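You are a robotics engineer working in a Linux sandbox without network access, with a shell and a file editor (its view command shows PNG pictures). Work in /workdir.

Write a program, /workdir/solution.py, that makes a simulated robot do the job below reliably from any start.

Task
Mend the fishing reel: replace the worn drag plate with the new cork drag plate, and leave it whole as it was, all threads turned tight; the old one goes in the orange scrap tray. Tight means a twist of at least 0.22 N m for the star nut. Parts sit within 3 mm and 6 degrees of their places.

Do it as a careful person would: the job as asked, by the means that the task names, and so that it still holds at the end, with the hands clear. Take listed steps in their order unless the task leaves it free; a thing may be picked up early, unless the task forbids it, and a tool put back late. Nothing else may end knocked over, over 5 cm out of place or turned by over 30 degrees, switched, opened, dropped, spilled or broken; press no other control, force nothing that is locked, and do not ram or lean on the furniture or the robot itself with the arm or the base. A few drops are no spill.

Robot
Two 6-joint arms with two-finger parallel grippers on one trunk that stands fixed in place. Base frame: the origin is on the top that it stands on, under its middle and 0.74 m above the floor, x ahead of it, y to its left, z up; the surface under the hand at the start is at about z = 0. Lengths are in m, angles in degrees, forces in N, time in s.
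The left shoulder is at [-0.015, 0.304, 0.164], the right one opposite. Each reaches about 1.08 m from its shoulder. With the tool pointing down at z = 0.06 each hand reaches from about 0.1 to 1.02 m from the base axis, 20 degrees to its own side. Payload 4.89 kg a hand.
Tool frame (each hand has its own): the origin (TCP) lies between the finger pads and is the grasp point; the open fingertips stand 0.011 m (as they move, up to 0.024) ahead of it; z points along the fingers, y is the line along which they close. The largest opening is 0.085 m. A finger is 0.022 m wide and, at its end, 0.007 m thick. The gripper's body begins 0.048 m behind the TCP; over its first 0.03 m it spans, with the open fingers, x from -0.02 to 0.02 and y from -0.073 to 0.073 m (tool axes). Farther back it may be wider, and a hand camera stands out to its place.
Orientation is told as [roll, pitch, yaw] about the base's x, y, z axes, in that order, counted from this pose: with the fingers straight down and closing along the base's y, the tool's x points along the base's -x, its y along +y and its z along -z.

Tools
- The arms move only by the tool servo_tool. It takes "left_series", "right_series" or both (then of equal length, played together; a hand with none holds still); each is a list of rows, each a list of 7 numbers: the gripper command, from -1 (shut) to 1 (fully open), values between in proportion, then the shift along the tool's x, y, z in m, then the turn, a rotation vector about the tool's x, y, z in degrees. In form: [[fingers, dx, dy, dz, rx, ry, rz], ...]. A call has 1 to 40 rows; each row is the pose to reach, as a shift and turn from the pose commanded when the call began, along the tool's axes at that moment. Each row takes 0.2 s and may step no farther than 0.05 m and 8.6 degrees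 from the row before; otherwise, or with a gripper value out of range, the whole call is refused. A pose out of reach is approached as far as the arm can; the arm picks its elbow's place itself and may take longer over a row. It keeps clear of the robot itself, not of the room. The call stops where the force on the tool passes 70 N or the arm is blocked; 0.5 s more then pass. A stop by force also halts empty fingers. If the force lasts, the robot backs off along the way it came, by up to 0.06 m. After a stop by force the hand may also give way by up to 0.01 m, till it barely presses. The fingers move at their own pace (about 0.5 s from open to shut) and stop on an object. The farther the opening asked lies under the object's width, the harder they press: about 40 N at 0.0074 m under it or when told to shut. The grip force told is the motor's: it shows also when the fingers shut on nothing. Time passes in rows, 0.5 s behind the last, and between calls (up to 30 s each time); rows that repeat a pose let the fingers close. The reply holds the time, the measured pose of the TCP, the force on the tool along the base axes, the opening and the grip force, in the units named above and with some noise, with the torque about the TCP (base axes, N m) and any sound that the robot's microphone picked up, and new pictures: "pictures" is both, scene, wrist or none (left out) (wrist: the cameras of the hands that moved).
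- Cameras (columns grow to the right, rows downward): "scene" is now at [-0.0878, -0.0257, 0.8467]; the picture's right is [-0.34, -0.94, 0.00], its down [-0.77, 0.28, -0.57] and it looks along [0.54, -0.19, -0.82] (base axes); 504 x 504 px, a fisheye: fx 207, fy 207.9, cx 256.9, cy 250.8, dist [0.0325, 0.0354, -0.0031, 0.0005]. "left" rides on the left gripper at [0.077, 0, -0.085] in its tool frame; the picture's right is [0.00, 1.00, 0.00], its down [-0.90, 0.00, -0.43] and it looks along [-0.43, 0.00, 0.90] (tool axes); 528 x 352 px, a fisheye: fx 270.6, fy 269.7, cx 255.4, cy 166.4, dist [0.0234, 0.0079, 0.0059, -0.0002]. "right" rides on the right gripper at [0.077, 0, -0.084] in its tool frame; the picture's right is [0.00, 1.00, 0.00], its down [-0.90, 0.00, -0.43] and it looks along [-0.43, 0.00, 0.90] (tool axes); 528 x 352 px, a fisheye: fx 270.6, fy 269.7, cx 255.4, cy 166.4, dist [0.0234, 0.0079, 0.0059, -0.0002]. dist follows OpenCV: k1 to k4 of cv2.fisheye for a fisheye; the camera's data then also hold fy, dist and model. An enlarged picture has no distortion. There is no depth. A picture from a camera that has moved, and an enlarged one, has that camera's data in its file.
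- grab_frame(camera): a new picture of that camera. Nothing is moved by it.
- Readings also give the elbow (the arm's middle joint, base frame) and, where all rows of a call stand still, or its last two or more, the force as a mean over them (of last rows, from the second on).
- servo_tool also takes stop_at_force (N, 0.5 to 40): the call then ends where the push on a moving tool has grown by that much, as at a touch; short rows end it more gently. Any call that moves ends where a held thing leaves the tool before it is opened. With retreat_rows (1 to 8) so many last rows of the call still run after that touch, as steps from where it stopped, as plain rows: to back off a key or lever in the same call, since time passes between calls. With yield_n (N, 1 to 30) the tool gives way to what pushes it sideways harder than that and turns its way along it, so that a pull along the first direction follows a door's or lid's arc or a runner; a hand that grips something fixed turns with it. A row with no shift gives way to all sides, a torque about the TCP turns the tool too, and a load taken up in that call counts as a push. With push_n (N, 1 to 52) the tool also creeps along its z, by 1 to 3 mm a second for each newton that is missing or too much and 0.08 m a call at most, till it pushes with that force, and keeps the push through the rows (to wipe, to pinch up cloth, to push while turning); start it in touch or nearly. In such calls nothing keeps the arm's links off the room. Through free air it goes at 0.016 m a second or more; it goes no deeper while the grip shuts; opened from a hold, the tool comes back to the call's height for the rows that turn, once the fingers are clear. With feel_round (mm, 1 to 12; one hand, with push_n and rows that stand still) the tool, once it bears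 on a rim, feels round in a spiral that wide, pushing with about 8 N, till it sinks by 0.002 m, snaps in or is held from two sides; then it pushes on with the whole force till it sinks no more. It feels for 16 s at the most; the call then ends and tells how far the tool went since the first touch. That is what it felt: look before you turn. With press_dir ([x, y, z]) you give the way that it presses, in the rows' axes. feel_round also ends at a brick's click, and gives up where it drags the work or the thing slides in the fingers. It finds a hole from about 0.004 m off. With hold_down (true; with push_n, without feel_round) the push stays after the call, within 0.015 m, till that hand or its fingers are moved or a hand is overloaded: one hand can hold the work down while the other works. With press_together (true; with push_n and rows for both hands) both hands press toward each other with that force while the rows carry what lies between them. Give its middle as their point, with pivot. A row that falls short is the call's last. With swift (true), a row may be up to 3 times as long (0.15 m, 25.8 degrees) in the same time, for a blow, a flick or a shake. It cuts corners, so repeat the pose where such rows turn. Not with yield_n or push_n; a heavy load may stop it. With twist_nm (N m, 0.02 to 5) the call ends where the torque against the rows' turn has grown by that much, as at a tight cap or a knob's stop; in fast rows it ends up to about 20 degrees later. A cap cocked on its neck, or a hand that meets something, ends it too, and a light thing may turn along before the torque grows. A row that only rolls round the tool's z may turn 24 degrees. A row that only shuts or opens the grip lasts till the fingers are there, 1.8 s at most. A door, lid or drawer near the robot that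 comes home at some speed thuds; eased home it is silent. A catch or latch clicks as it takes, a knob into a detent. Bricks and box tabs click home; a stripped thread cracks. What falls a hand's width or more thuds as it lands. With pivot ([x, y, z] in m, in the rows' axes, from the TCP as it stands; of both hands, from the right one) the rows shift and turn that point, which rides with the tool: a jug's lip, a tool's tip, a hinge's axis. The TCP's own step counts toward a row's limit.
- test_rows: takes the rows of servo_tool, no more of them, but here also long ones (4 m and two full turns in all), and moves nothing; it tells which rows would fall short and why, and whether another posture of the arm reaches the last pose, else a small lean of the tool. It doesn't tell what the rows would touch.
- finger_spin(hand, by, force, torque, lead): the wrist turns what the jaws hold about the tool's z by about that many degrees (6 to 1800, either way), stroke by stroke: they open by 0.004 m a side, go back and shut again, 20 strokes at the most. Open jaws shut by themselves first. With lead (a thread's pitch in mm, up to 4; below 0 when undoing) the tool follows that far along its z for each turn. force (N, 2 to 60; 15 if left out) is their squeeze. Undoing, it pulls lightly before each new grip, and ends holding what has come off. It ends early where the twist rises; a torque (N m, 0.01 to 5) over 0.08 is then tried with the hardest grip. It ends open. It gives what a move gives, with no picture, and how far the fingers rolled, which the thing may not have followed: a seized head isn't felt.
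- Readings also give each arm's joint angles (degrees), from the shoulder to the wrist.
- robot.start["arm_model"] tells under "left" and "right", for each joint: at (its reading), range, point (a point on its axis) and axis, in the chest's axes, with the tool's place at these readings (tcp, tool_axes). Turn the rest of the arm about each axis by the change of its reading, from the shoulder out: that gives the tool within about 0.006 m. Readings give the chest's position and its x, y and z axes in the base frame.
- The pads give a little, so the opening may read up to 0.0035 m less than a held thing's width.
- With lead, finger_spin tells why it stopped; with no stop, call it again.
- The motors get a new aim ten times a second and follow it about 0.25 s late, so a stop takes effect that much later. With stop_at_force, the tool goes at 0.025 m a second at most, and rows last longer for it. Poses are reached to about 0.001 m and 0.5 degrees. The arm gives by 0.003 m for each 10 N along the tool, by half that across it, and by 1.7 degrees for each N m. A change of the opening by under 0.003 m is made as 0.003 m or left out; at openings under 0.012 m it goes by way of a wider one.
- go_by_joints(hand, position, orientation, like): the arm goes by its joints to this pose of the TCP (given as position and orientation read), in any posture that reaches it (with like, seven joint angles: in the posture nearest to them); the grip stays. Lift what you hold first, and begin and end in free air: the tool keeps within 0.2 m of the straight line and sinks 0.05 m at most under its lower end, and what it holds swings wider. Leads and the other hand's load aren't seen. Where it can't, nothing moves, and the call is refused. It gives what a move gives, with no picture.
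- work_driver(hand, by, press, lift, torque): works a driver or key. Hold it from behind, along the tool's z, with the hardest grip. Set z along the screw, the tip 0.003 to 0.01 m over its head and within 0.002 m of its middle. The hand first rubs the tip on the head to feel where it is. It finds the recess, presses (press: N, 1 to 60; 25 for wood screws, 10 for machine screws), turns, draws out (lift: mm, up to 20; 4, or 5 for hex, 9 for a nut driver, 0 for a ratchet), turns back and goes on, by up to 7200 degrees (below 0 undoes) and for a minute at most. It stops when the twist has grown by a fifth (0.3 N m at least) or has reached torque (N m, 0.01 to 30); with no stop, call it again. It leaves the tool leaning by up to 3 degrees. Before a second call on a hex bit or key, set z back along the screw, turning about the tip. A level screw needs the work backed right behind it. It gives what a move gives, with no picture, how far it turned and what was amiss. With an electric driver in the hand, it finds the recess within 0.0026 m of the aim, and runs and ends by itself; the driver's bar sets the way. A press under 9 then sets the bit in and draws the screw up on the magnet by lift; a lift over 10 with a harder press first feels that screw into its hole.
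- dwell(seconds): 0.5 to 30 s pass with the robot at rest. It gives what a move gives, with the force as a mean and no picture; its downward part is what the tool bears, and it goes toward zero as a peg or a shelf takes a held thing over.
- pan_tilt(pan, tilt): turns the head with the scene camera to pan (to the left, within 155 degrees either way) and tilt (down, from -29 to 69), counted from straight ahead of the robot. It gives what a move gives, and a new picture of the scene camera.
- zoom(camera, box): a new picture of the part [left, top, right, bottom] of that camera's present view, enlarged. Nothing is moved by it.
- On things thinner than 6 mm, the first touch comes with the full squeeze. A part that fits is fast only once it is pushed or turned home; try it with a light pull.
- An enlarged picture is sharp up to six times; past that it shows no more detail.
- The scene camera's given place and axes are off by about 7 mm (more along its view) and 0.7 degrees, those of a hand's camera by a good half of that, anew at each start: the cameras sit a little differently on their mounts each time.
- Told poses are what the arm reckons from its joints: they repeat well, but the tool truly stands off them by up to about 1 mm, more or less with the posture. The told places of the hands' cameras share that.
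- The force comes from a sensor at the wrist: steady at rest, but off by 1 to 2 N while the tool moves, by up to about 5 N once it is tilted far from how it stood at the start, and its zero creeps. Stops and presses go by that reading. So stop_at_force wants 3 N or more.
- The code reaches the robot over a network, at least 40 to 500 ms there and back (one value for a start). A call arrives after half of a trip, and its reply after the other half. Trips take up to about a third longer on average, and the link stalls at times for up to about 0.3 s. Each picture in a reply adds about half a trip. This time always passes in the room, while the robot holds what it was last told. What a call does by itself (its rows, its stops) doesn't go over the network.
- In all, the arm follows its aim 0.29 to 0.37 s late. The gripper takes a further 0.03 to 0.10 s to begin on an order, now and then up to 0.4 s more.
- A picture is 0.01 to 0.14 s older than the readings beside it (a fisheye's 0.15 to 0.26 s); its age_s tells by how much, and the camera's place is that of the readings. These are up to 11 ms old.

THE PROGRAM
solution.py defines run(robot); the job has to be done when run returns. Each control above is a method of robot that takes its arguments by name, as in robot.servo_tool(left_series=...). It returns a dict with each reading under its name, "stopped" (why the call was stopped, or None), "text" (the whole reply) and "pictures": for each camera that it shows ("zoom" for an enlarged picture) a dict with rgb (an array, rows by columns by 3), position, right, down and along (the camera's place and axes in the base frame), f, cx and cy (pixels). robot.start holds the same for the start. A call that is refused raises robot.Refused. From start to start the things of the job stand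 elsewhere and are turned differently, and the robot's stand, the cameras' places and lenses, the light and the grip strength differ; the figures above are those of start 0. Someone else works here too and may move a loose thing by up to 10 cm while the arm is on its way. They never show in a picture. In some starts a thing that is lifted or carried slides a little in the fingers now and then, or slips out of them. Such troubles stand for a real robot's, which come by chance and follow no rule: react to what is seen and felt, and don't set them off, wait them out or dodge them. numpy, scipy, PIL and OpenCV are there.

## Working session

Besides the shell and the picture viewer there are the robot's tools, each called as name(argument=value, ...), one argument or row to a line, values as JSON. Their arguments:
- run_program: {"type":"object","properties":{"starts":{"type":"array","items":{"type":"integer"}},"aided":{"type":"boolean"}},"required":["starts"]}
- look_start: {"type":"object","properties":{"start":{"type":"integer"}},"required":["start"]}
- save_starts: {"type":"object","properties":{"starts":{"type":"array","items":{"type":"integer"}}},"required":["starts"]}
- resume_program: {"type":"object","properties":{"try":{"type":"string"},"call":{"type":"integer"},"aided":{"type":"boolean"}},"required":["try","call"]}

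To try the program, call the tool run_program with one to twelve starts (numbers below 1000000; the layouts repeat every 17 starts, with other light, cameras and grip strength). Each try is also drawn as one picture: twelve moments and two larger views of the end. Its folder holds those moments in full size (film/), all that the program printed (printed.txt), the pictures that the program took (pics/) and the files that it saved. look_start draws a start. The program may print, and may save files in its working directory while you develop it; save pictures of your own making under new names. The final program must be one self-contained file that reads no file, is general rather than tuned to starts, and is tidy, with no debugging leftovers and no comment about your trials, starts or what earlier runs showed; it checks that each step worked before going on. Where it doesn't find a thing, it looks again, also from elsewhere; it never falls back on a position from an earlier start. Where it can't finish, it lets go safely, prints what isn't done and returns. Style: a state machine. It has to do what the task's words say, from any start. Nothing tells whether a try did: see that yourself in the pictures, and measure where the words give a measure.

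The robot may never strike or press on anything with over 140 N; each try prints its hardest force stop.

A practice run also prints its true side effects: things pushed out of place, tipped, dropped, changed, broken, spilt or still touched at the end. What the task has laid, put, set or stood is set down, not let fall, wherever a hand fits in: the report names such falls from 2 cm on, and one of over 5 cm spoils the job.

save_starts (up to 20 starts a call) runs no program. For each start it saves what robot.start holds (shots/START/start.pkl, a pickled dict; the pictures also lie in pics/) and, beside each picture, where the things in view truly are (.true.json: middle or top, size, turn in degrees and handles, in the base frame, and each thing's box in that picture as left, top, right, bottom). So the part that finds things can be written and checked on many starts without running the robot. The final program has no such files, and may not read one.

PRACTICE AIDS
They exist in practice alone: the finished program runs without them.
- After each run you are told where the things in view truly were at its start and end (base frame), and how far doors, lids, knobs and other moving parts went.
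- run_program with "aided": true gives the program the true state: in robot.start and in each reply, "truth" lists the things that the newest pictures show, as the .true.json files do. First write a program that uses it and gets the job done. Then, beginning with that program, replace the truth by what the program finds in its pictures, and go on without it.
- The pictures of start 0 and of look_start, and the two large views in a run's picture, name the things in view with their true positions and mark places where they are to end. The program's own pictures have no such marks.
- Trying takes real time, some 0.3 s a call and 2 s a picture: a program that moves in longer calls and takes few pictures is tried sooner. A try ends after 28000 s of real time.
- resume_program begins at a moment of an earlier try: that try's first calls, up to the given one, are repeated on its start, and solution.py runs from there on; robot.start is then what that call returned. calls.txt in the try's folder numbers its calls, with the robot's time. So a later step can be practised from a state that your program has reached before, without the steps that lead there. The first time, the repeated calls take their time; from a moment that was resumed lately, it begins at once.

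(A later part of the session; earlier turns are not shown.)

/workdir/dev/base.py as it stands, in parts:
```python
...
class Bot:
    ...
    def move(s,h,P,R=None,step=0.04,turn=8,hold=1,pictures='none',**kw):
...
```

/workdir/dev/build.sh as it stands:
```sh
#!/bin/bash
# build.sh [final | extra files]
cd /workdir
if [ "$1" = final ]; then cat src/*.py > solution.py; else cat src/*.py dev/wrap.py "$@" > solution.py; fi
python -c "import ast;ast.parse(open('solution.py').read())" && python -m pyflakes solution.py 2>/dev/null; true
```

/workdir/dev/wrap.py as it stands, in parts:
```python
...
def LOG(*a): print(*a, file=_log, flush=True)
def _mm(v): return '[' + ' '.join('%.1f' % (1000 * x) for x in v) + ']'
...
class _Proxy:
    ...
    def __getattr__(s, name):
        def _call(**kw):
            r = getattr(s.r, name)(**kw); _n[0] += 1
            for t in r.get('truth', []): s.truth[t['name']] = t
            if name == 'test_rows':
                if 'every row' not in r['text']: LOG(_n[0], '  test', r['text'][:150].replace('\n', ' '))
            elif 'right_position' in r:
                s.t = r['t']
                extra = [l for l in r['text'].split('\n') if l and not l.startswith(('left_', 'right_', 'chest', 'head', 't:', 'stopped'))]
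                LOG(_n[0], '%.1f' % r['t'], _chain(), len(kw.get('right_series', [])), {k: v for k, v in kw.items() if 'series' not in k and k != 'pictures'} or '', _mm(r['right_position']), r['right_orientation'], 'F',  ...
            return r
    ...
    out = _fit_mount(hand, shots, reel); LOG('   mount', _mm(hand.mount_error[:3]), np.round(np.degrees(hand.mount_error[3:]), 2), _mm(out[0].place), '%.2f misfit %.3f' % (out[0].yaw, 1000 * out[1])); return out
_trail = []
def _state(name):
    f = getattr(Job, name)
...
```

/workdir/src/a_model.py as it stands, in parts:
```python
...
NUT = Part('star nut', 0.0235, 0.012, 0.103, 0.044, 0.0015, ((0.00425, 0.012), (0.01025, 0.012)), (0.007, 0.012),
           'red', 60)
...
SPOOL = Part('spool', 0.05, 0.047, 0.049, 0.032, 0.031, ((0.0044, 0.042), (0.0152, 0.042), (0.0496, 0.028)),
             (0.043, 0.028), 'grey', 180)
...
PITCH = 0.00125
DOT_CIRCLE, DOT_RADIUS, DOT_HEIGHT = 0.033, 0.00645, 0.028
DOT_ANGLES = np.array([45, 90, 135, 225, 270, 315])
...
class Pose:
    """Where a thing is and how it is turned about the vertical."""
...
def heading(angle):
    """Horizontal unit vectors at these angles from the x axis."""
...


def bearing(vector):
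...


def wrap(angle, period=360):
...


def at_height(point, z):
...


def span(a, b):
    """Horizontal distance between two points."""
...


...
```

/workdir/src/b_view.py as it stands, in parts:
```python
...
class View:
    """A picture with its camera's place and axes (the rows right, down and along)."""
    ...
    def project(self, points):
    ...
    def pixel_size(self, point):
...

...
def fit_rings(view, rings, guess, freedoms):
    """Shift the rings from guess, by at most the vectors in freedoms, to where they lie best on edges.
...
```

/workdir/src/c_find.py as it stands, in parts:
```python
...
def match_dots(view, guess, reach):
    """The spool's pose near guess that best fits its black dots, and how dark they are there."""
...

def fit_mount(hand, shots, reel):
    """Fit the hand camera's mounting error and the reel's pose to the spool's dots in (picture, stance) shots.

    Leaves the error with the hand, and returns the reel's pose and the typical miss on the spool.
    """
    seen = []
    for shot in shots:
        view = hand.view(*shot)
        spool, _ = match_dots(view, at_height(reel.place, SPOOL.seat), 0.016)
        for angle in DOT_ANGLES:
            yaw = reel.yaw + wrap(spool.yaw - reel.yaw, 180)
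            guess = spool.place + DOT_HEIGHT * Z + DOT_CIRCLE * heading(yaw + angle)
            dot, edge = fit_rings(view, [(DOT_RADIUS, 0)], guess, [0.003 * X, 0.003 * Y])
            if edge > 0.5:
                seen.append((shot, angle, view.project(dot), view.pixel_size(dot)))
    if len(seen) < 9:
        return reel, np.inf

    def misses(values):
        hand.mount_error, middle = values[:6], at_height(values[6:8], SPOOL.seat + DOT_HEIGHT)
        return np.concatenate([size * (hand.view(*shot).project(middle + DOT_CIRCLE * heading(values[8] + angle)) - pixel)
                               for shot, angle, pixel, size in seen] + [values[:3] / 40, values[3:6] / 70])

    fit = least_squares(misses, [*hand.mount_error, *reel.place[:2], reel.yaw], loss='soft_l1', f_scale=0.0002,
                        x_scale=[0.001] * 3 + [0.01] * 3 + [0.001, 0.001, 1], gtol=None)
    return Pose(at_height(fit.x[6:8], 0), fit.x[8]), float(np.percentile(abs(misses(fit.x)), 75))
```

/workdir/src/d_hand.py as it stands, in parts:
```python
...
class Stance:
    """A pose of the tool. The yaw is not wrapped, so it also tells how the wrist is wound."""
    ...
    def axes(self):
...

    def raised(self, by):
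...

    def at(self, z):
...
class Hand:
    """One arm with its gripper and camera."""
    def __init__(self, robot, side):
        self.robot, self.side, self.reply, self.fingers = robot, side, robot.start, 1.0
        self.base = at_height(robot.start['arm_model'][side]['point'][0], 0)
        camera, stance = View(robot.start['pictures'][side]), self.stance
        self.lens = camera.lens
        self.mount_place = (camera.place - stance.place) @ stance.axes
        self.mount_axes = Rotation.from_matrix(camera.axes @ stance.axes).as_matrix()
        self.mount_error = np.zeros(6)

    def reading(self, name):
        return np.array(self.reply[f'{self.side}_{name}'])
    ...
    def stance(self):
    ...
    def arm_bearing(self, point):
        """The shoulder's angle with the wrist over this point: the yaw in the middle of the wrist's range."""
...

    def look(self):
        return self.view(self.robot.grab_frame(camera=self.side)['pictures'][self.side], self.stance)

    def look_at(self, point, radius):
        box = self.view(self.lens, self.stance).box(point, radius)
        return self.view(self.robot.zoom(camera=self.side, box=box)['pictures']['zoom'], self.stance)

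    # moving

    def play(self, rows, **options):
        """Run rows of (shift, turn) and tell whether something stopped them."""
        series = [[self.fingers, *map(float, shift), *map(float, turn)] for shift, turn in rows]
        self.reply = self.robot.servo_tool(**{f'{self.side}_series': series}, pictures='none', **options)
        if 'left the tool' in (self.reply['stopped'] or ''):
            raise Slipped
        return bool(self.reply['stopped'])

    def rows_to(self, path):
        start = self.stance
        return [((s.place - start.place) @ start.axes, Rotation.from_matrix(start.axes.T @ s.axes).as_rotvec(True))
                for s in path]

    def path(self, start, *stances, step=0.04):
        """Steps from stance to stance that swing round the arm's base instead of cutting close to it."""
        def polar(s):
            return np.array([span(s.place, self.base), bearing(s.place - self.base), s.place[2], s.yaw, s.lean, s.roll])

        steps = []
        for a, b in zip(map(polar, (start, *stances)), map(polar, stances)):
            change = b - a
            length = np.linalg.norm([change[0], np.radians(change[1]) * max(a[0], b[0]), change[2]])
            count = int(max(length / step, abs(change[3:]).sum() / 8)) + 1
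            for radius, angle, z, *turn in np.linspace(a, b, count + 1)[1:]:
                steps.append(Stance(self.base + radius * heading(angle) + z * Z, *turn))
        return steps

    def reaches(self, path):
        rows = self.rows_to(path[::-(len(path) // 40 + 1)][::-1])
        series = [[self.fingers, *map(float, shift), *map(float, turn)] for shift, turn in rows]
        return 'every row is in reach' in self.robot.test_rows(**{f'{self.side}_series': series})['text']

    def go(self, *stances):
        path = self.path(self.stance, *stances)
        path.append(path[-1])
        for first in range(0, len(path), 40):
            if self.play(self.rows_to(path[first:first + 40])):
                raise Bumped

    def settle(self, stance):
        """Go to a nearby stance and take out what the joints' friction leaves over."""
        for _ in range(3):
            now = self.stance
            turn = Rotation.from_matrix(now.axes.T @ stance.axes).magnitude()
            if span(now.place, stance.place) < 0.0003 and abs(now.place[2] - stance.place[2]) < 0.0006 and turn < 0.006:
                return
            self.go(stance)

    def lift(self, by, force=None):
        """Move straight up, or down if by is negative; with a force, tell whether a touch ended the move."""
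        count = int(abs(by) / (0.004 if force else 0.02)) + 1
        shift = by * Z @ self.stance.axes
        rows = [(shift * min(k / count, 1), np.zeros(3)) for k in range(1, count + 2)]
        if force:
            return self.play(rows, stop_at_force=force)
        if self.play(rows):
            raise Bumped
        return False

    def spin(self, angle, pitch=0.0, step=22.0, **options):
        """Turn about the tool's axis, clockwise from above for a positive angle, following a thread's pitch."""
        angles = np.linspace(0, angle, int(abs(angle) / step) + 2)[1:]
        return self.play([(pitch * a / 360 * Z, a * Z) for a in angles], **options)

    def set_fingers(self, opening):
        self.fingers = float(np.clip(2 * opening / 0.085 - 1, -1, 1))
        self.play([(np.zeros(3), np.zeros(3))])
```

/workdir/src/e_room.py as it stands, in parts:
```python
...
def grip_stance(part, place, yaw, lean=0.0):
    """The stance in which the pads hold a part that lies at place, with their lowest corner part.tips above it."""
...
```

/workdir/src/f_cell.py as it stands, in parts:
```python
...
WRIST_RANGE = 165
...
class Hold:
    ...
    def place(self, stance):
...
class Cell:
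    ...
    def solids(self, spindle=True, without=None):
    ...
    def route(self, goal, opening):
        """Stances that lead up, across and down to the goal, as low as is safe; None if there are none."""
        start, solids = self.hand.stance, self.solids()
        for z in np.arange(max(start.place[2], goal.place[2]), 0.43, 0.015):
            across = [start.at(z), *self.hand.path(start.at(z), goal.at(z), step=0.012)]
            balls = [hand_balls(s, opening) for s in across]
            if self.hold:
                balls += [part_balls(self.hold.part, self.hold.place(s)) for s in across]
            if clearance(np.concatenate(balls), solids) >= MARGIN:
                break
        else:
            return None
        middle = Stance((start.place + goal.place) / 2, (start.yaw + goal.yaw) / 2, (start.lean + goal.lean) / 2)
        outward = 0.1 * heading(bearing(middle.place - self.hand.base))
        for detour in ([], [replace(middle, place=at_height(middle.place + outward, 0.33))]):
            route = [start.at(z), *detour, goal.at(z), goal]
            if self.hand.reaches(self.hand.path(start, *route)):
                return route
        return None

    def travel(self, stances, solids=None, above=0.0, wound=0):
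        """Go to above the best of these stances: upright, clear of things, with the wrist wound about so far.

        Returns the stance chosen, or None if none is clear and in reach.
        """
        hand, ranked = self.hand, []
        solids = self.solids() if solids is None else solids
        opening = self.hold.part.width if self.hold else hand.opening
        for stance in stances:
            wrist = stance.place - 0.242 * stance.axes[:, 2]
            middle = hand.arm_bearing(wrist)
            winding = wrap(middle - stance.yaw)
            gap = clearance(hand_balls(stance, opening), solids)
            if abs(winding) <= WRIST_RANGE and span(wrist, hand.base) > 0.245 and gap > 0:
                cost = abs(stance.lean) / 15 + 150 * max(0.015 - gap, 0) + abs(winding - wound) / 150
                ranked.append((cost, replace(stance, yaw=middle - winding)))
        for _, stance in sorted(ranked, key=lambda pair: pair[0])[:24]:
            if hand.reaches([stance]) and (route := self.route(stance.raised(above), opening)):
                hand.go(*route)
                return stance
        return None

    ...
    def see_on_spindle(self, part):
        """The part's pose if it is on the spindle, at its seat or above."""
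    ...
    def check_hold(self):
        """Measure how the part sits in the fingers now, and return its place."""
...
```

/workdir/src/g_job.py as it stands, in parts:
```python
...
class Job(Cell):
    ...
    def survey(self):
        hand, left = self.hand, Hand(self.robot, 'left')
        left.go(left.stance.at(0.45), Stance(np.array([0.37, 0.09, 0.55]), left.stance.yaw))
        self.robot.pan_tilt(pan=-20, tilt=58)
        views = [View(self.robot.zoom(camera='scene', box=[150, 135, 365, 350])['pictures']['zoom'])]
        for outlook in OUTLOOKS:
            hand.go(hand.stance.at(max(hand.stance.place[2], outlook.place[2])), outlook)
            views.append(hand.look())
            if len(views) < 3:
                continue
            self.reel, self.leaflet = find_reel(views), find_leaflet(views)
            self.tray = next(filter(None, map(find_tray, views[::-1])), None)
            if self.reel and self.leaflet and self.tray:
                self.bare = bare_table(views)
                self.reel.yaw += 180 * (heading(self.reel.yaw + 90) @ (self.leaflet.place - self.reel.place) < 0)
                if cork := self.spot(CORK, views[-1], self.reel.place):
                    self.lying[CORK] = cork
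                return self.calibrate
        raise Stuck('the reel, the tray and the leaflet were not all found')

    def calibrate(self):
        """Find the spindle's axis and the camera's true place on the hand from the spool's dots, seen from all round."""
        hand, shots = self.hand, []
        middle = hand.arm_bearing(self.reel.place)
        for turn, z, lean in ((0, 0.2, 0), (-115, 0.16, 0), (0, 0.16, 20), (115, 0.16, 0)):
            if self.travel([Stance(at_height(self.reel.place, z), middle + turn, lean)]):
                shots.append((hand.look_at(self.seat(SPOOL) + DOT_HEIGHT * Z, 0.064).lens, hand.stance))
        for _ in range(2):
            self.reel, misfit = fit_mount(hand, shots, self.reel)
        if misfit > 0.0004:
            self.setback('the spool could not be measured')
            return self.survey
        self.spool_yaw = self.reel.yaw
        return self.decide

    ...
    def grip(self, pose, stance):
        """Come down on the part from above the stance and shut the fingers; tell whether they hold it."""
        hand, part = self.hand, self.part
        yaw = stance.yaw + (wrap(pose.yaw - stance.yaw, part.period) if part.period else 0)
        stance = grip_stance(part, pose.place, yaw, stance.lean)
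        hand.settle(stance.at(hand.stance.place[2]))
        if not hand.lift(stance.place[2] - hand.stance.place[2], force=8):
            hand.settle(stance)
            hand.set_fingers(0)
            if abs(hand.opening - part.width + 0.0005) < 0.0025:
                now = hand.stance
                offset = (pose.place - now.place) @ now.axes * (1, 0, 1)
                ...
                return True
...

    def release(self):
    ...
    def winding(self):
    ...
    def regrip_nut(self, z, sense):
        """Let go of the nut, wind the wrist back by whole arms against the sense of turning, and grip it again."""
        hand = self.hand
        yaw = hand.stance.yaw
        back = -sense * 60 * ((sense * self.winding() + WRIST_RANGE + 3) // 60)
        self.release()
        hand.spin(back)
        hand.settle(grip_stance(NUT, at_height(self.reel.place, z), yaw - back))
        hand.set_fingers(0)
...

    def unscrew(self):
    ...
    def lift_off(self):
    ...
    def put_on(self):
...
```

```bash
cd /workdir && cut -c1-215 runs/017_start1/log.txt | sed -n '1,34p'; echo ...; cut -c1-215 runs/017_start1/log.txt | sed -n '55,78p'
```

```text
== survey star nut call 0
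1 2.1 survey/go 0  [470.1 -503.5 358.6] [-0.1, -0.1, 0.1] F [0.1, 0.1, 0.1] T [-0.02, 0.01, 0.0] w85.1 f0 j-30  left joints allow a turn about the tool's z of: [200.0, -140.0]
2 3.9 survey 0 {'pan': -20, 'tilt': 58} [470.0 -503.5 358.6] [-0.1, -0.1, 0.1] F [-0.1, 0.3, 0.0] T [-0.05, -0.01, -0.01] w85.1 f0 j-30  
4 6.6 survey/go 8  [359.9 -360.1 330.2] [-0.1, 25.0, -0.2] F [1.1, -0.4, -0.4] T [0.07, 0.16, 0.0] w85.1 f0 j-10  right joints allow a turn about the tool's z of: [180.0, -160.0]
6 9.4 survey/go 9  [269.4 -199.5 330.2] [0.0, 19.8, 45.2] F [1.2, -0.7, -0.2] T [0.1, 0.17, -0.04] w85.1 f0 j-18  right joints allow a turn about the tool's z of: [190.0, -150.0]
   see1 survey/spot/see cork plate OK [163.3 -317.8 0.0] off [-0.7 0.2 0.0] edge 0.66 col 1.00 yaw 0.0
== calibrate star nut call 8
11 16.7 calibrate/travel/go 11  [248.9 -170.7 200.7] [0.2, 0.3, 27.3] F [0.6, 0.3, -0.5] T [-0.04, 0.1, 0.01] w85.1 f0 j0  right joints allow a turn about the tool's z of: [170.0, -170.0]
15 21.9 calibrate/travel/go 19  [250.3 -171.4 159.5] [0.1, 0.0, -87.3] F [0.7, -0.1, -0.2] T [0.02, 0.11, -0.01] w85.1 f0 j115  right joints allow a turn about the tool's z of: [60.0, -290.0]
19 27.2 calibrate/travel/go 20  [249.5 -170.4 160.0] [0.0, 19.9, 27.0] F [0.4, -0.5, -1.0] T [0.07, 0.09, 0.0] w85.1 f0 j0  right joints allow a turn about the tool's z of: [170.0, -170.0]
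23 32.5 calibrate/travel/go 20  [249.6 -170.9 160.0] [0.0, -0.1, 142.4] F [0.8, 0.1, -0.5] T [-0.01, 0.13, 0.0] w85.1 f0 j-115  right joints allow a turn about the tool's z of: [290.0, -60.0]
   mount [-0.8 0.1 -2.5] [-0.16  0.86  0.42] [251.5 -172.9 0.0] 315.07 misfit 0.092
   mount [-0.5 0.2 -2.5] [-0.18  0.95  0.39] [251.5 -172.9 0.0] 315.00 misfit 0.091
== unscrew star nut call 24
25 35.3 unscrew/grip_on_spindle/set_fingers 1  [249.6 -170.9 159.9] [0.0, -0.1, 142.8] F [0.5, -0.3, -0.7] T [0.05, 0.09, 0.02] w61.9 f0 j-116  right joints allow a turn about the tool's z of: [290.0, -60.0]
26   test right hand would fall short: row 1 (row 1: joint 6 at its end (1 is at the shoulder); short by 0.016 m and 52.0 degrees; another posture of the arm re
27   test right hand would fall short: row 1 (row 1: joint 6 at its end (1 is at the shoulder); short by 0.022 m and 112.0 degrees; another posture of the arm r
30 40.5 unscrew/grip_on_spindle/arrive/travel/go 19  [251.6 -172.8 156.8] [-0.3, 0.0, 14.7] F [0.8, -0.3, -0.6] T [0.05, 0.12, 0.0] w61.9 f0 j12  right joints allow a turn about the tool's z of: [160.0, -180.0]
   see2 unscrew/grip_on_spindle/see_on_spindle/see star nut OK [251.6 -172.5 102.4] off [0.1 0.4 -6.3] edge 0.60 col 1.00 yaw 15.0
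32 42.0 unscrew/grip_on_spindle/grip/settle/go 2  [251.6 -172.9 156.8] [0.2, -0.3, 15.2] F [0.4, -0.4, -0.3] T [0.06, 0.08, 0.01] w61.9 f0 j12  right joints allow a turn about the tool's z of: [160.0, -180.0]
33 43.2 unscrew/grip_on_spindle/grip/settle/go 2  [251.5 -173.8 156.6] [0.0, 0.4, 15.2] F [0.1, 0.1, -0.4] T [-0.02, 0.04, 0.0] w61.9 f0 j11  right joints allow a turn about the tool's z of: [160.0, -180.0]
34 44.4 unscrew/grip_on_spindle/grip/settle/go 2  [250.9 -172.4 156.7] [-0.3, 0.0, 14.7] F [0.4, -0.1, -0.8] T [0.02, 0.07, -0.01] w61.9 f0 j12  right joints allow a turn about the tool's z of: [160.0, -180.0]
35 47.0 unscrew/grip_on_spindle/grip/lift 9 {'stop_at_force': 8} [251.1 -172.2 127.0] [-0.2, 0.0, 14.7] F [0.6, 0.2, -0.2] T [-0.03, 0.1, 0.0] w61.9 f0 j12  right joints allow a turn about the tool's z of: [160.0, -
36 48.1 unscrew/grip_on_spindle/grip/settle/go 2  [252.1 -172.5 126.8] [0.2, -0.3, 15.2] F [0.9, 0.3, 0.0] T [-0.04, 0.14, 0.0] w61.9 f0 j12  right joints allow a turn about the tool's z of: [160.0, -180.0]
37 49.4 unscrew/grip_on_spindle/grip/settle/go 2  [250.8 -173.2 125.8] [-0.3, 0.0, 15.2] F [1.1, 0.0, -0.8] T [0.0, 0.16, 0.01] w61.9 f0 j12  right joints allow a turn about the tool's z of: [160.0, -180.0]
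38 50.5 unscrew/grip_on_spindle/grip/settle/go 2  [251.6 -173.6 127.1] [0.0, 0.4, 14.7] F [0.9, 0.1, -1.2] T [-0.01, 0.15, -0.01] w61.9 f0 j12  right joints allow a turn about the tool's z of: [160.0, -180.0]
39 52.4 unscrew/grip_on_spindle/grip/set_fingers 1  [251.4 -173.1 127.4] [0.3, 0.2, 14.7] F [0.7, 0.0, -0.3] T [0.08, 0.09, -0.07] w44.1 f31 j12  right joints allow a turn about the tool's z of: [160.0, -180.0]
40 54.9 unscrew/spin 9 {'twist_nm': 1.5} [251.6 -172.8 127.9] [0.1, -0.2, -168.5] F [0.0, 1.4, -0.5] T [-0.27, 0.0, -0.04] w44.1 f32 j-165  right joints allow a turn about the tool's z of: [340.0, -10.0]
41 56.1 unscrew/regrip_nut/release/set_fingers 1  [251.6 -172.8 127.9] [0.1, -0.2, -168.5] F [1.2, -0.1, -1.1] T [0.02, 0.19, -0.01] w61.6 f0 j-165  right joints allow a turn about the tool's z of: [340.0, -10.0]
42 59.7 unscrew/regrip_nut/spin 14  [251.7 -173.0 127.7] [-0.2, 0.1, -108.5] F [1.1, -0.3, -0.9] T [0.06, 0.17, -0.01] w61.6 f0 j135  right joints allow a turn about the tool's z of: [40.0, -310.0]
43 61.7 unscrew/regrip_nut/set_fingers 1  [251.5 -172.9 127.8] [-0.3, 0.1, -108.3] F [0.7, -0.5, -0.9] T [0.07, 0.15, 0.0] w43.5 f32 j135  right joints allow a turn about the tool's z of: [40.0, -310.0]
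44 65.3 unscrew/spin 14 {'twist_nm': 1.5} [251.3 -172.9 129.0] [-0.1, 0.0, -168.4] F [0.2, 0.3, 0.0] T [-0.04, 0.04, -0.05] w43.5 f32 j-165  right joints allow a turn about the tool's z of: [340.0, -10.0]
45 66.5 unscrew/regrip_nut/release/set_fingers 1  [251.3 -172.9 129.0] [-0.1, -0.1, -168.4] F [0.5, 0.2, -0.9] T [0.0, 0.08, -0.02] w61.6 f0 j-165  right joints allow a turn about the tool's z of: [340.0, -10.0]
46 70.0 unscrew/regrip_nut/spin 14  [251.6 -173.1 128.7] [-0.2, 0.0, -108.4] F [0.6, 0.0, -0.7] T [0.0, 0.1, -0.02] w61.6 f0 j135  right joints allow a turn about the tool's z of: [40.0, -310.0]
...
67 116.8 unscrew/regrip_nut/spin 14  [251.8 -173.3 132.7] [0.1, 0.2, -108.3] F [0.7, 0.1, -0.3] T [-0.01, 0.11, -0.01] w61.6 f0 j135  right joints allow a turn about the tool's z of: [40.0, -310.0]
68 117.9 unscrew/regrip_nut/settle/go 2  [250.4 -172.7 132.8] [0.1, 0.2, -108.1] F [0.3, 0.5, 0.0] T [-0.06, 0.06, 0.0] w61.6 f0 j135  right joints allow a turn about the tool's z of: [40.0, -310.0]
69 119.1 unscrew/regrip_nut/settle/go 2  [251.8 -173.2 132.5] [0.1, -0.3, -108.1] F [0.1, 0.6, -0.5] T [-0.08, 0.02, -0.01] w61.6 f0 j135  right joints allow a turn about the tool's z of: [40.0, -310.0]
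70 120.3 unscrew/regrip_nut/settle/go 2  [252.0 -172.2 132.5] [-0.4, 0.2, -108.1] F [0.3, 0.8, -0.7] T [-0.1, 0.05, 0.0] w61.6 f0 j135  right joints allow a turn about the tool's z of: [40.0, -310.0]
71 122.1 unscrew/regrip_nut/set_fingers 1  [251.8 -172.0 132.7] [-0.4, 0.2, -108.1] F [0.2, 0.6, -0.6] T [-0.07, 0.05, 0.0] w44.1 f32 j135  right joints allow a turn about the tool's z of: [40.0, -310.0]
72 125.7 unscrew/spin 14 {'twist_nm': 1.5} [252.5 -172.8 133.7] [-0.1, 0.2, -168.8] F [4.2, -0.5, -0.2] T [-0.03, 0.0, -0.02] w44.1 f32 j-164  right joints allow a turn about the tool's z of: [340.0, -10.0]
73 127.0 unscrew/lift 3 {'stop_at_force': 4.0} [252.5 -172.8 133.7] [-0.1, 0.2, -168.7] F [1.2, 0.0, -0.6] T [-0.02, 0.13, 0.0] w44.1 f32 j-165 stopped in row 3 (right hand): the force on the tool changed by as much
74 128.2 unscrew/regrip_nut/release/set_fingers 1  [252.5 -172.8 133.7] [-0.1, 0.2, -168.7] F [1.0, -0.2, -0.3] T [0.04, 0.16, 0.0] w61.6 f0 j-165  right joints allow a turn about the tool's z of: [340.0, -10.0]
75 131.7 unscrew/regrip_nut/spin 14  [252.7 -173.0 133.5] [0.3, 0.1, -108.9] F [0.4, -0.7, -0.6] T [0.09, 0.07, 0.0] w61.6 f0 j136  right joints allow a turn about the tool's z of: [40.0, -310.0]
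76 132.9 unscrew/regrip_nut/settle/go 2  [251.7 -172.6 133.4] [-0.2, 0.1, -108.7] F [0.5, -0.1, -0.4] T [0.03, 0.09, 0.0] w61.6 f0 j135  right joints allow a turn about the tool's z of: [40.0, -310.0]
77 134.1 unscrew/regrip_nut/settle/go 2  [250.4 -173.2 133.3] [-0.2, 0.1, -108.7] F [0.5, 0.0, -0.7] T [-0.01, 0.09, 0.0] w61.6 f0 j135  right joints allow a turn about the tool's z of: [40.0, -310.0]
78 135.3 unscrew/regrip_nut/settle/go 2  [251.6 -172.6 134.5] [0.3, 0.1, -108.7] F [0.7, 0.2, -0.7] T [-0.04, 0.09, -0.01] w61.6 f0 j136  right joints allow a turn about the tool's z of: [40.0, -310.0]
79 137.1 unscrew/regrip_nut/set_fingers 1  [251.5 -172.5 134.7] [0.3, 0.1, -108.7] F [-3.7, 1.7, 3.0] T [-0.11, 0.06, -0.01] w44.1 f32 j136  right joints allow a turn about the tool's z of: [40.0, -310.0]
80 140.7 unscrew/spin 14 {'twist_nm': 1.5} [252.0 -172.8 135.2] [0.3, 0.2, -167.8] F [0.3, -0.5, -0.5] T [0.07, 0.05, 0.01] w44.1 f31 j-165  right joints allow a turn about the tool's z of: [340.0, -10.0]
81 142.0 unscrew/lift 3 {'stop_at_force': 4.0} [251.9 -173.1 139.1] [0.3, 0.2, -167.9] F [0.2, 0.3, -0.7] T [-0.04, 0.05, -0.01] w44.1 f31 j-165  right joints allow a turn about the tool's z of: [340.0, -10.0]
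== lift_off star nut call 81
82 143.8 lift_off/lift 5 {'stop_at_force': 12} [251.6 -173.1 154.3] [0.3, 0.2, -167.9] F [0.7, 0.0, -0.8] T [0.0, 0.11, 0.0] w44.1 f32 j-165  right joints allow a turn about the tool's z of: [340.0, -10.0]
   see3 lift_off/check_hold star nut OK [251.4 -174.0 129.5] off [0.2 -0.7 0.0] edge 0.63 col 1.00 yaw 11.7
== park star nut call 83
84   test right hand would fall short: row 1 (row 1: joint 6 at its end (1 is at the shoulder); short by 0.171 m and 159.0 degrees; another posture of the arm r
87 151.0 park/set_down/travel/go 28  [330.1 -270.6 54.5] [0.0, 0.2, 15.2] F [0.4, -0.1, -0.8] T [0.02, 0.06, 0.0] w44.1 f32 j-12  right joints allow a turn about the tool's z of: [180.0, -160.0]
88 153.7 park/set_down/lift 10 {'stop_at_force': 4.0} [330.6 -270.2 24.9] [0.0, 0.2, 15.2] F [1.4, -0.1, 0.2] T [0.02, 0.16, 0.0] w44.1 f31 j-12 stopped in row 10 (right hand): the force on the tool changed by as mu
89 154.9 park/set_down/release/set_fingers 1  [330.6 -270.2 24.9] [0.0, 0.2, 15.2] F [1.3, 0.0, -0.1] T [0.01, 0.19, 0.0] w61.6 f0 j-12  right joints allow a turn about the tool's z of: [180.0, -160.0]
90 156.3 park/set_down/lift 3  [330.4 -270.3 60.1] [0.0, 0.2, 15.2] F [0.5, 0.2, -0.6] T [-0.02, 0.08, 0.0] w61.6 f0 j-12  right joints allow a turn about the tool's z of: [180.0, -160.0]
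```

```bash
cd /workdir && sed -i "s/'t:', 'stopped'))\]/'t:', 'stopped', 'right joints', 'left joints'))]/" dev/wrap.py && sed 's/right joints allow.*//' runs/017_start1/log.txt | awk '/== scrap/{f=1} f' | grep -v 'settle\|set_fingers\|test' | sed 's/ T \[[^]]*\]//; s/stopped in row/STOP/' | cut -c1-170
```

```text
== scrap worn plate call 143
146 237.1 scrap/set_down/travel/go 16  [472.5 -453.0 61.0] [0.1, 24.7, -30.0] F [1.2, 0.6, -1.6] w51.1 f31 j5  
147 239.8 scrap/set_down/lift 10 {'stop_at_force': 4.0} [472.8 -452.9 31.3] [0.1, 24.8, -30.0] F [0.9, 0.8, -1.2] w51.1 f31 j5 STOP 10 (right hand): the force on the tool
149 242.4 scrap/set_down/lift 3  [472.5 -452.7 66.2] [0.1, 24.8, -30.0] F [1.8, 0.7, -1.6] w69.9 f0 j5  
   see11 scrap/see worn plate OK [468.3 -449.9 4.0] off [-0.6 0.1 0.0] edge 0.42 col 1.00 yaw 0.0
153 245.4 scrap/find_tray_again/face/travel/go 8  [523.7 -480.3 211.3] [-0.1, 20.2, -34.1] F [1.3, 0.9, -0.9] w69.9 f0 j8  
== fetch cork plate call 154
161 252.5 fetch/arrive/travel/go 20  [167.5 -314.6 53.3] [-0.1, 24.9, 44.7] F [1.5, -1.1, -0.9] w69.9 f0 j-30  
   see12 fetch/see cork plate OK [165.6 -323.3 0.0] off [2.3 -5.5 0.0] edge 0.79 col 1.00 yaw 0.0
166 258.9 fetch/grip/lift 9 {'stop_at_force': 8} [169.5 -319.5 24.0] [0.1, 25.5, 44.8] F [1.5, -0.8, -0.9] w69.9 f0 j-31  
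171 265.9 fetch/lift 3  [168.6 -320.1 44.8] [-0.1, 25.0, 44.7] F [0.8, -1.3, -1.6] w51.1 f31 j-31  
   see13 fetch/check_hold cork plate OK [164.0 -323.7 19.2] off [-1.3 -0.3 0.0] edge 0.58 col 0.54 yaw 0.0
   see14 fetch/check_hold cork plate OK [164.2 -323.4 18.0] off [-1.1 0.0 -1.2] edge 0.58 col 0.54 yaw 0.0
== put_on cork plate call 172
175 269.8 put_on/arrive/travel/go 10  [256.7 -170.4 155.9] [-0.1, 25.0, 30.1] F [0.9, -1.2, -1.4] w51.1 f32 j-2  
179 278.9 put_on/lift 24 {'stop_at_force': 4.0} [256.8 -170.6 66.0] [0.3, 25.3, 29.8] F [1.3, -0.5, -0.4] w51.1 f32 j-2 STOP 24 (right hand): the force on the tool change
181 281.5 put_on/lift 3  [256.6 -170.8 95.5] [0.3, 25.3, 29.8] F [1.2, -1.3, -1.6] w69.9 f0 j-2  
   see15 put_on/see_on_spindle/see cork plate OK [251.1 -173.6 41.7] off [-0.4 -0.7 -35.5] edge 0.24 col 0.88 yaw 0.0
== fetch spool call 182
186 286.4 fetch/arrive/travel/go 11  [490.9 -268.3 84.6] [-0.1, 0.3, 0.1] F [1.2, -0.1, -0.5] w50.0 f0 j2  
   see16 fetch/see spool OK [490.6 -268.8 0.0] off [0.0 -0.5 0.0] edge 0.59 col 0.94 yaw 0.3
189 290.5 fetch/grip/lift 9 {'stop_at_force': 8} [490.5 -268.8 54.7] [0.1, -0.2, 0.5] F [0.7, -0.3, -0.5] w50.0 f0 j2  
191 293.7 fetch/lift 3  [489.8 -268.5 74.8] [0.2, -0.2, 0.5] F [0.8, 0.4, -3.0] w31.9 f31 j2  
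   see17 fetch/check_hold spool OK [490.2 -267.9 20.1] off [0.1 0.5 0.0] edge 0.56 col 0.81 yaw 0.1
== put_on spool call 192
195 297.8 put_on/arrive/travel/go 13  [251.6 -173.2 184.0] [-0.1, 0.1, -44.5] F [1.5, 0.4, -2.5] w31.9 f32 j71  
198 305.3 put_on/lift 22 {'stop_at_force': 4.0} [251.1 -172.9 103.7] [-0.1, 0.2, -44.4] F [1.1, -0.1, -2.2] w31.9 f31 j71 STOP 22 (right hand): the force on the tool chan
200 307.9 put_on/lift 3  [251.4 -172.6 133.3] [-0.1, 0.2, -44.4] F [0.6, -0.2, -0.9] w50.3 f0 j71  
   see18 put_on/see_on_spindle/see spool OK [251.4 -172.4 49.1] off [-0.1 0.5 -32.6] edge 0.36 col 0.92 yaw 135.4
== fetch collar call 201
205 313.7 fetch/arrive/travel/go 15  [390.0 -210.6 56.0] [0.0, 0.1, 30.1] F [1.0, -0.1, -0.5] w40.5 f0 j-18  
   see19 fetch/see collar OK [390.2 -210.7 0.0] off [0.1 -0.2 0.0] edge 0.71 col 1.00 yaw 0.0
207 316.7 fetch/grip/lift 9 {'stop_at_force': 8} [389.8 -210.6 25.9] [0.0, 0.2, 30.0] F [1.1, 0.0, -0.3] w40.5 f0 j-18  
212 322.8 fetch/lift 3  [389.6 -210.8 45.3] [0.0, -0.4, 30.0] F [1.2, 0.0, -0.9] w21.7 f32 j-18  
   see20 fetch/check_hold collar OK [389.8 -209.9 20.4] off [-0.2 0.7 0.0] edge 0.64 col 1.00 yaw 0.0
== put_on collar call 213
216 326.0 put_on/arrive/travel/go 9  [251.6 -173.8 154.3] [-0.1, 0.1, 29.9] F [1.1, 0.5, -0.9] w21.7 f32 j-3  
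217 328.5 put_on/lift 12 {'stop_at_force': 4.0} [251.8 -173.2 128.6] [-0.2, 0.1, 30.0] F [1.4, 0.6, -0.9] w21.7 f32 j-3 STOP 9 (right hand): the force on the tool changed
219 331.1 put_on/lift 3  [251.5 -173.3 158.3] [-0.2, 0.1, 30.0] F [0.8, 0.0, -0.9] w40.5 f0 j-3  
   see21 put_on/see_on_spindle/see collar OK [250.4 -173.5 92.9] off [-1.1 -0.6 -9.9] edge 0.54 col 0.83 yaw 0.0
== fetch star nut call 220
224 335.6 fetch/arrive/travel/go 9  [330.5 -269.1 53.1] [0.2, 0.0, 14.7] F [1.1, 0.1, -0.5] w62.3 f0 j-11  
   see22 fetch/see star nut OK [330.4 -269.6 0.0] off [-0.3 -0.2 0.0] edge 0.61 col 1.00 yaw 14.6
229 342.1 fetch/grip/lift 9 {'stop_at_force': 8} [330.1 -269.6 23.2] [-0.2, 0.4, 14.6] F [1.0, 0.4, -0.4] w62.3 f0 j-11  
234 348.8 fetch/lift 3  [331.1 -269.1 43.6] [0.2, 0.1, 14.5] F [0.9, 0.7, -0.9] w44.1 f32 j-11  
   see23 fetch/check_hold star nut OK [330.6 -268.5 19.6] off [0.4 0.7 0.0] edge 0.65 col 1.00 yaw 13.8
== put_on star nut call 235
238 355.5 put_on/arrive/travel/go 26  [251.4 -172.2 153.4] [0.3, 0.0, 179.8] F [1.0, -0.3, -1.6] w44.1 f32 j-153  
242 361.0 put_on/lift 9 {'stop_at_force': 4.0} [250.7 -172.6 136.5] [-0.2, 0.2, 179.7] F [0.9, -0.3, -0.6] w43.5 f31 j-153 STOP 7 (right hand): the force on the tool chan
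== screw star nut call 242
!! screw Stuck('screw')
== give_up star nut call 242
```

```bash
cd /workdir && python - <<'EOF'
s=open('src/d_hand.py').read()
a=s.index("    # moving\n")
s=s[:a]+'''    # moving

    def series(self, path):
        """The rows for a path of stances."""
        aim = self.aim
        return {f'{self.side}_series': [
            [self.fingers, *map(float, (s.place - aim.place) @ aim.axes),
             *map(float, Rotation.from_matrix(aim.axes.T @ s.axes).as_rotvec(degrees=True))] for s in path]}

    def play(self, path, **options):
        """Follow the path and tell whether something stopped the tool."""
        self.reply = self.robot.servo_tool(**self.series(path), pictures='none', **options)
        stopped, now = self.reply['stopped'] or '', self.stance
        if not stopped and 'push_n' not in options:
            self.aim = path[-1]
        elif 'twist_nm' in options:
            self.aim = replace(self.aim.at(now.place[2]), yaw=now.yaw)
        else:
            self.aim = self.aim.at(now.place[2])
        astray = Rotation.from_matrix(now.axes.T @ self.aim.axes).magnitude() > np.radians(1)
        if astray or np.linalg.norm(now.place - self.aim.place) > 0.003 or 'left the tool' in stopped:
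            self.aim = now
        if 'left the tool' in stopped:
            raise Slipped
        return bool(stopped)

    def path(self, start, *stances, step=0.04):
        """Steps from stance to stance that swing round the arm's base instead of cutting close to it."""
        def polar(s):
            return np.array([span(s.place, self.base), bearing(s.place - self.base), s.place[2], s.yaw, s.lean, s.roll])

        steps = []
        for a, b in zip(map(polar, (start, *stances)), map(polar, stances)):
            change = b - a
            length = np.linalg.norm([change[0], np.radians(change[1]) * max(a[0], b[0]), change[2]])
            count = int(max(length / step, abs(change[3:]).sum() / 8)) + 1
            for radius, angle, z, *turn in np.linspace(a, b, count + 1)[1:]:
                steps.append(Stance(self.base + radius * heading(angle) + z * Z, *turn))
        return steps

    def reaches(self, *stances):
        path = self.path(self.aim, *stances)
        return 'every row is in reach' in self.robot.test_rows(**self.series(path[::-(len(path) // 40 + 1)][::-1]))['text']

    def go(self, *stances):
        path = self.path(self.aim, *stances) + [stances[-1]]
        for first in range(0, len(path), 40):
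            if self.play(path[first:first + 40]):
                self.aim = self.stance
                raise Bumped

    def settle(self, stance):
        """Go to a nearby stance, and take out the sideways error that the joints' friction leaves."""
        self.go(stance)
        for _ in range(2):
            error = at_height(stance.place - self.stance.place, 0)
            if np.linalg.norm(error) < 0.0004:
                return
            self.go(replace(self.aim, place=self.aim.place + 0.7 * error))

    def lift(self, by, force=None):
        """Move straight up, or down if by is negative; with a force, tell whether a touch ended the move."""
        if not force:
            self.go(self.aim.raised(by))
            return False
        heights = np.linspace(0, by, int(abs(by) / 0.004) + 2)[1:]
        return self.play([self.aim.raised(z) for z in (*heights, by)], stop_at_force=force)

    def spin(self, angle, pitch=0.0, step=22.0, **options):
        """Turn the upright tool, clockwise from above for a positive angle, following a thread of this pitch."""
        aim = self.aim
        path = [Stance(aim.place - pitch * a / 360 * Z, aim.yaw - a, aim.lean, aim.roll)
                for a in np.linspace(0, angle, int(abs(angle) / step) + 2)[1:]]
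        return self.play(path, **options)

    def set_fingers(self, opening):
        self.fingers = float(np.clip(2 * opening / 0.085 - 1, -1, 1))
        self.play([self.aim])


'''
s=s.replace("        self.mount_error = np.zeros(6)\n","        self.mount_error = np.zeros(6)\n        self.aim = stance       # the pose last commanded; rows count from it\n")
open('src/d_hand.py','w').write(s)
s=open('src/f_cell.py').read()
s=s.replace("start, solids = self.hand.stance, self.solids()","start, solids = self.hand.aim, self.solids()").replace("self.hand.reaches(self.hand.path(start, *route))","self.hand.reaches(*route)").replace("if hand.reaches([stance]) and (route := self.route(stance.raised(above), opening)):","if route := self.route(stance.raised(above), opening):")
open('src/f_cell.py','w').write(s)
s=open('src/g_job.py').read()
s=s.replace("hand.go(hand.stance.at(max(hand.stance.place[2], outlook.place[2])), outlook)","hand.go(hand.aim.at(max(hand.aim.place[2], outlook.place[2])), outlook)").replace("left.go(left.stance.at(0.45), Stance(np.array([0.37, 0.09, 0.55]), left.stance.yaw))","left.go(left.aim.at(0.45), replace(left.aim, place=np.array([0.37, 0.09, 0.55])))")
s=s.replace("((0, 0.2, 0), (-115, 0.16, 0), (0, 0.16, 20), (115, 0.16, 0))","((0, 0.21, 0), (-120, 0.145, 0), (0, 0.15, 20), (120, 0.145, 0))")
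s=s.replace("""        hand.settle(stance.at(hand.stance.place[2]))
        if not hand.lift(stance.place[2] - hand.stance.place[2], force=8):
            hand.settle(stance)
""","""        hand.settle(stance.at(hand.aim.place[2]))
        if not hand.lift(stance.place[2] - hand.aim.place[2], force=8):
""")
s=s.replace("""        yaw = hand.stance.yaw
        back =""","""        back =""").replace("hand.settle(grip_stance(NUT, at_height(self.reel.place, z), yaw - back))","hand.go(grip_stance(NUT, at_height(self.reel.place, z), hand.aim.yaw))")
open('src/g_job.py','w').write(s)
s=open('src/c_find.py').read()
a=s.index("def fit_mount")
s=s[:a]+'''def fit_mount(hand, shots, reel):
    """Fit the hand camera's mounting error and the reel's pose to the dots and the nut in (picture, stance) shots.

    Leaves the error with the hand, and returns the reel's pose and the typical miss.
    """
    marks = []
    for shot in shots:
        view = hand.view(*shot)
        spool, _ = match_dots(view, at_height(reel.place, SPOOL.seat), 0.016)
        yaw = reel.yaw + wrap(spool.yaw - reel.yaw, 180)
        circles = [(DOT_RADIUS, DOT_CIRCLE, angle, SPOOL.seat + DOT_HEIGHT, 0.003) for angle in DOT_ANGLES]
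        for radius, out, angle, z, reach in circles + [(NUT.rings[0][0], 0, 0, NUT.seat + NUT.height, 0.006)]:
            rings = [(radius, 0)] if out else [(radius, 0) for radius, _ in NUT.rings]
            middle, edge = fit_rings(view, rings, at_height(spool.place + out * heading(yaw + angle), z),
                                     [reach * X, reach * Y])
            if edge > (0.5 if out else 0.25):
                marks.append((shot, out, angle, z, view.project(middle), view.pixel_size(middle)))
    if len(marks) < 10:
        return reel, np.inf

    def misses(values):
        hand.mount_error = values[:6]
        return np.concatenate([
            size * (hand.view(*shot).project(at_height(values[6:8], z) + out * heading(values[8] + angle)) - pixel)
            for shot, out, angle, z, pixel, size in marks] + [values[:3] / 20, values[3:6] / 35])

    fit = least_squares(misses, [*hand.mount_error, *reel.place[:2], reel.yaw], loss='soft_l1', f_scale=0.0002,
                        x_scale=[0.001] * 3 + [0.01] * 3 + [0.001, 0.001, 1], gtol=None)
    return Pose(at_height(fit.x[6:8], 0), fit.x[8]), float(np.percentile(abs(misses(fit.x)), 75))


'''
open('src/c_find.py','w').write(s)
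s=open('dev/wrap.py').read()
s=s.replace("_trail = []\n","""_look_at = Hand.look_at
def _la(self, point, radius):
    v = _look_at(self, point, radius); st = self.stance; told = View(v.lens)
    LOG('   cam-tcp', _mm(told.place - st.place - st.axes @ self.mount_place), np.round(Rotation.from_matrix(told.axes.T @ self.mount_axes @ st.axes.T).as_rotvec(degrees=True), 2), 'meas-aim', _mm(st.place - self.aim.place), np.round([st.roll - self.aim.roll, st.lean - self.aim.lean, st.yaw - self.aim.yaw], 1)); return v
Hand.look_at = _la
_trail = []
""")
open('dev/wrap.py','w').write(s)
EOF
python dev/tv5.py | cut -c1-90
cat > dev/x1.py <<'EOF'
def experiment(job):
    h=job.hand; r=job.robot
    job.survey(); job.calibrate()
    def dev(tag):
        st=h.stance; LOG('DEV',tag,_mm(st.place-h.aim.place),np.round([st.roll-h.aim.roll,st.lean-h.aim.lean,st.yaw-h.aim.yaw],1))
    rng=np.random.default_rng(0); base=Stance(at_height(job.reel.place,.17),h.arm_bearing(job.reel.place))
    for k in range(3):
        h.go(replace(base,place=base.place+[*rng.uniform(-.05,.05,2),0.02],yaw=base.yaw+rng.uniform(-50,50))); h.go(base); dev('arrive')
        for j in range(4): h.reply=r.dwell(seconds=0.5); dev(' dwell')
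        for j in range(3):
            d=at_height(rng.uniform(-.0007,.0007,2),0); p=h.stance.place; h.go(replace(h.aim,place=h.aim.place+d)); LOG('DEV  step',_mm(d),_mm(h.stance.place-p))
    job.unscrew(); job.lift_off(); job.stack.pop if 0 else 0
    try: job.put_on()
    except Stuck: pass
    job.check_hold()
    for k in range(10):
        s=h.spin(WRIST_RANGE-job.winding(),PITCH,step=12,twist_nm=.12,**({'push_n':4} if k<2 else {}))
        if s: break
        z=job.hold.place(h.stance)[2]
        if k<2: h.lift(.004,force=4)
        job.regrip_nut(z,1)
    for k in range(30):
        if job.winding()>150: job.regrip_nut(job.hold.place(h.stance)[2],1)
        h.spin(4,PITCH); h.reply=r.dwell(seconds=0.5)
        LOG('TQ',h.stance.yaw,h.reading('ft_torque')[2])
        if abs(h.reading('ft_torque')[2])>1.6: break
    job.release(); h.lift(.05); job.see_on_spindle(NUT)
EOF
dev/build.sh dev/x1.py
```

```text
0 [ 2.5 -0.3 -3.8] [-0.14  0.03 -0.42] [ 0.3  -0.82] -45.18 0.081 1.7s [[-2.0, -2.0], [242
1 [-2.7  0.1 -2.5] [-0.1   0.27  0.15] [ 0.49 -0.01] -45.16 0.099 1.5s [[0.0, -1.0], [268.
2 [-1.5 -3.5 -0.1] [-0.33  0.24 -0.58] [-0.38 -0.39] -44.93 0.109 1.6s [[0.0, 0.0]]
3 [-1.6  3.1 -2.5] [-0.05  0.15  0.28] [ 0.05 -0.23] -45.02 0.083 1.7s [[0.0, 1.0]]
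4 [ 2.8  2.3 -3. ] [-0.67  0.17 -0.19] [ 0.04 -0.48] -45.25 0.108 1.7s [[0.0, 0.0], [266.0
6 [0.5 0.2 1.7] [-0.07  0.01  0.16] [ 0.27 -0.05] -89.94 0.063 1.7s [[-1.0, -1.0]]
8 [ 2.9  0.6 -7.4] [ 0.07 -0.24  0.01] [ 0.36 -0.81] -45.08 0.082 1.7s [[1.0, -2.0], [349.
10 [5.  1.1 1.6] [-0.61  0.28 -0.22] [-0.89  0.25] -90.17 0.081 1.7s [[-1.0, -4.0], [35.0,
11 [-8.1 -0.7  1.4] [-0.8  -0.46 -0.16] [-0.71 -0.7 ] -45.21 0.097 1.6s [[-2.0, 0.0], [340
13 [-1.7 -0.7 -8.6] [-0.09 -0.09 -0.17] [0.01 0.6 ] -89.94 0.085 1.4s [[-2.0, 1.0], [516.0
15 [-1.9 -2.5 -7.6] [ 0.05  0.07 -0.17] [ 0.45 -0.47] -45.54 0.097 1.5s [[-2.0, -3.0], [30
16 [-4.6 -1.3 -3.3] [0.02 0.08 0.33] [0.03 0.06] -89.94 0.097 1.5s [[0.0, 1.0], [192.0, 20
```

run_program(
  starts=[1],
)

```text
start 1: the program ran to its end; ended at 360 s after 205 calls; force stops 0; side effects: none; picture: runs/018_start1/film.png
truly, at the start (base frame, m): new cork drag plate middle [0.166, -0.323, 0.005], turned 158.0 degrees; reel spool middle [0.251, -0.173, 0.072], turned -45.0 degrees; brass collar middle [0.251, -0.173, 0.097], turned -45.0 degrees; star nut middle [0.251, -0.173, 0.109], turned -45.0 degrees; scrap top [0.473, -0.453, 0.004], turned -31.0 degrees; reel leaflet middle [0.427, 0.029, 0.133], turned -34.0 degrees; orange scrap tray middle [0.473, -0.453, 0.01], turned -31.0 degrees
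truly, at the end (base frame, m): new cork drag plate middle [0.166, -0.323, 0.005], turned 158.0 degrees; reel spool middle [0.251, -0.173, 0.072], turned -45.0 degrees; brass collar middle [0.251, -0.173, 0.097], turned -45.0 degrees; star nut middle [0.251, -0.173, 0.109], turned 132.0 degrees; scrap top [0.473, -0.453, 0.004], turned -31.0 degrees; reel leaflet middle [0.427, 0.029, 0.133], turned -34.0 degrees; orange scrap tray middle [0.473, -0.453, 0.01], turned -31.0 degrees
t=360 calls=205 setbacks=0
```

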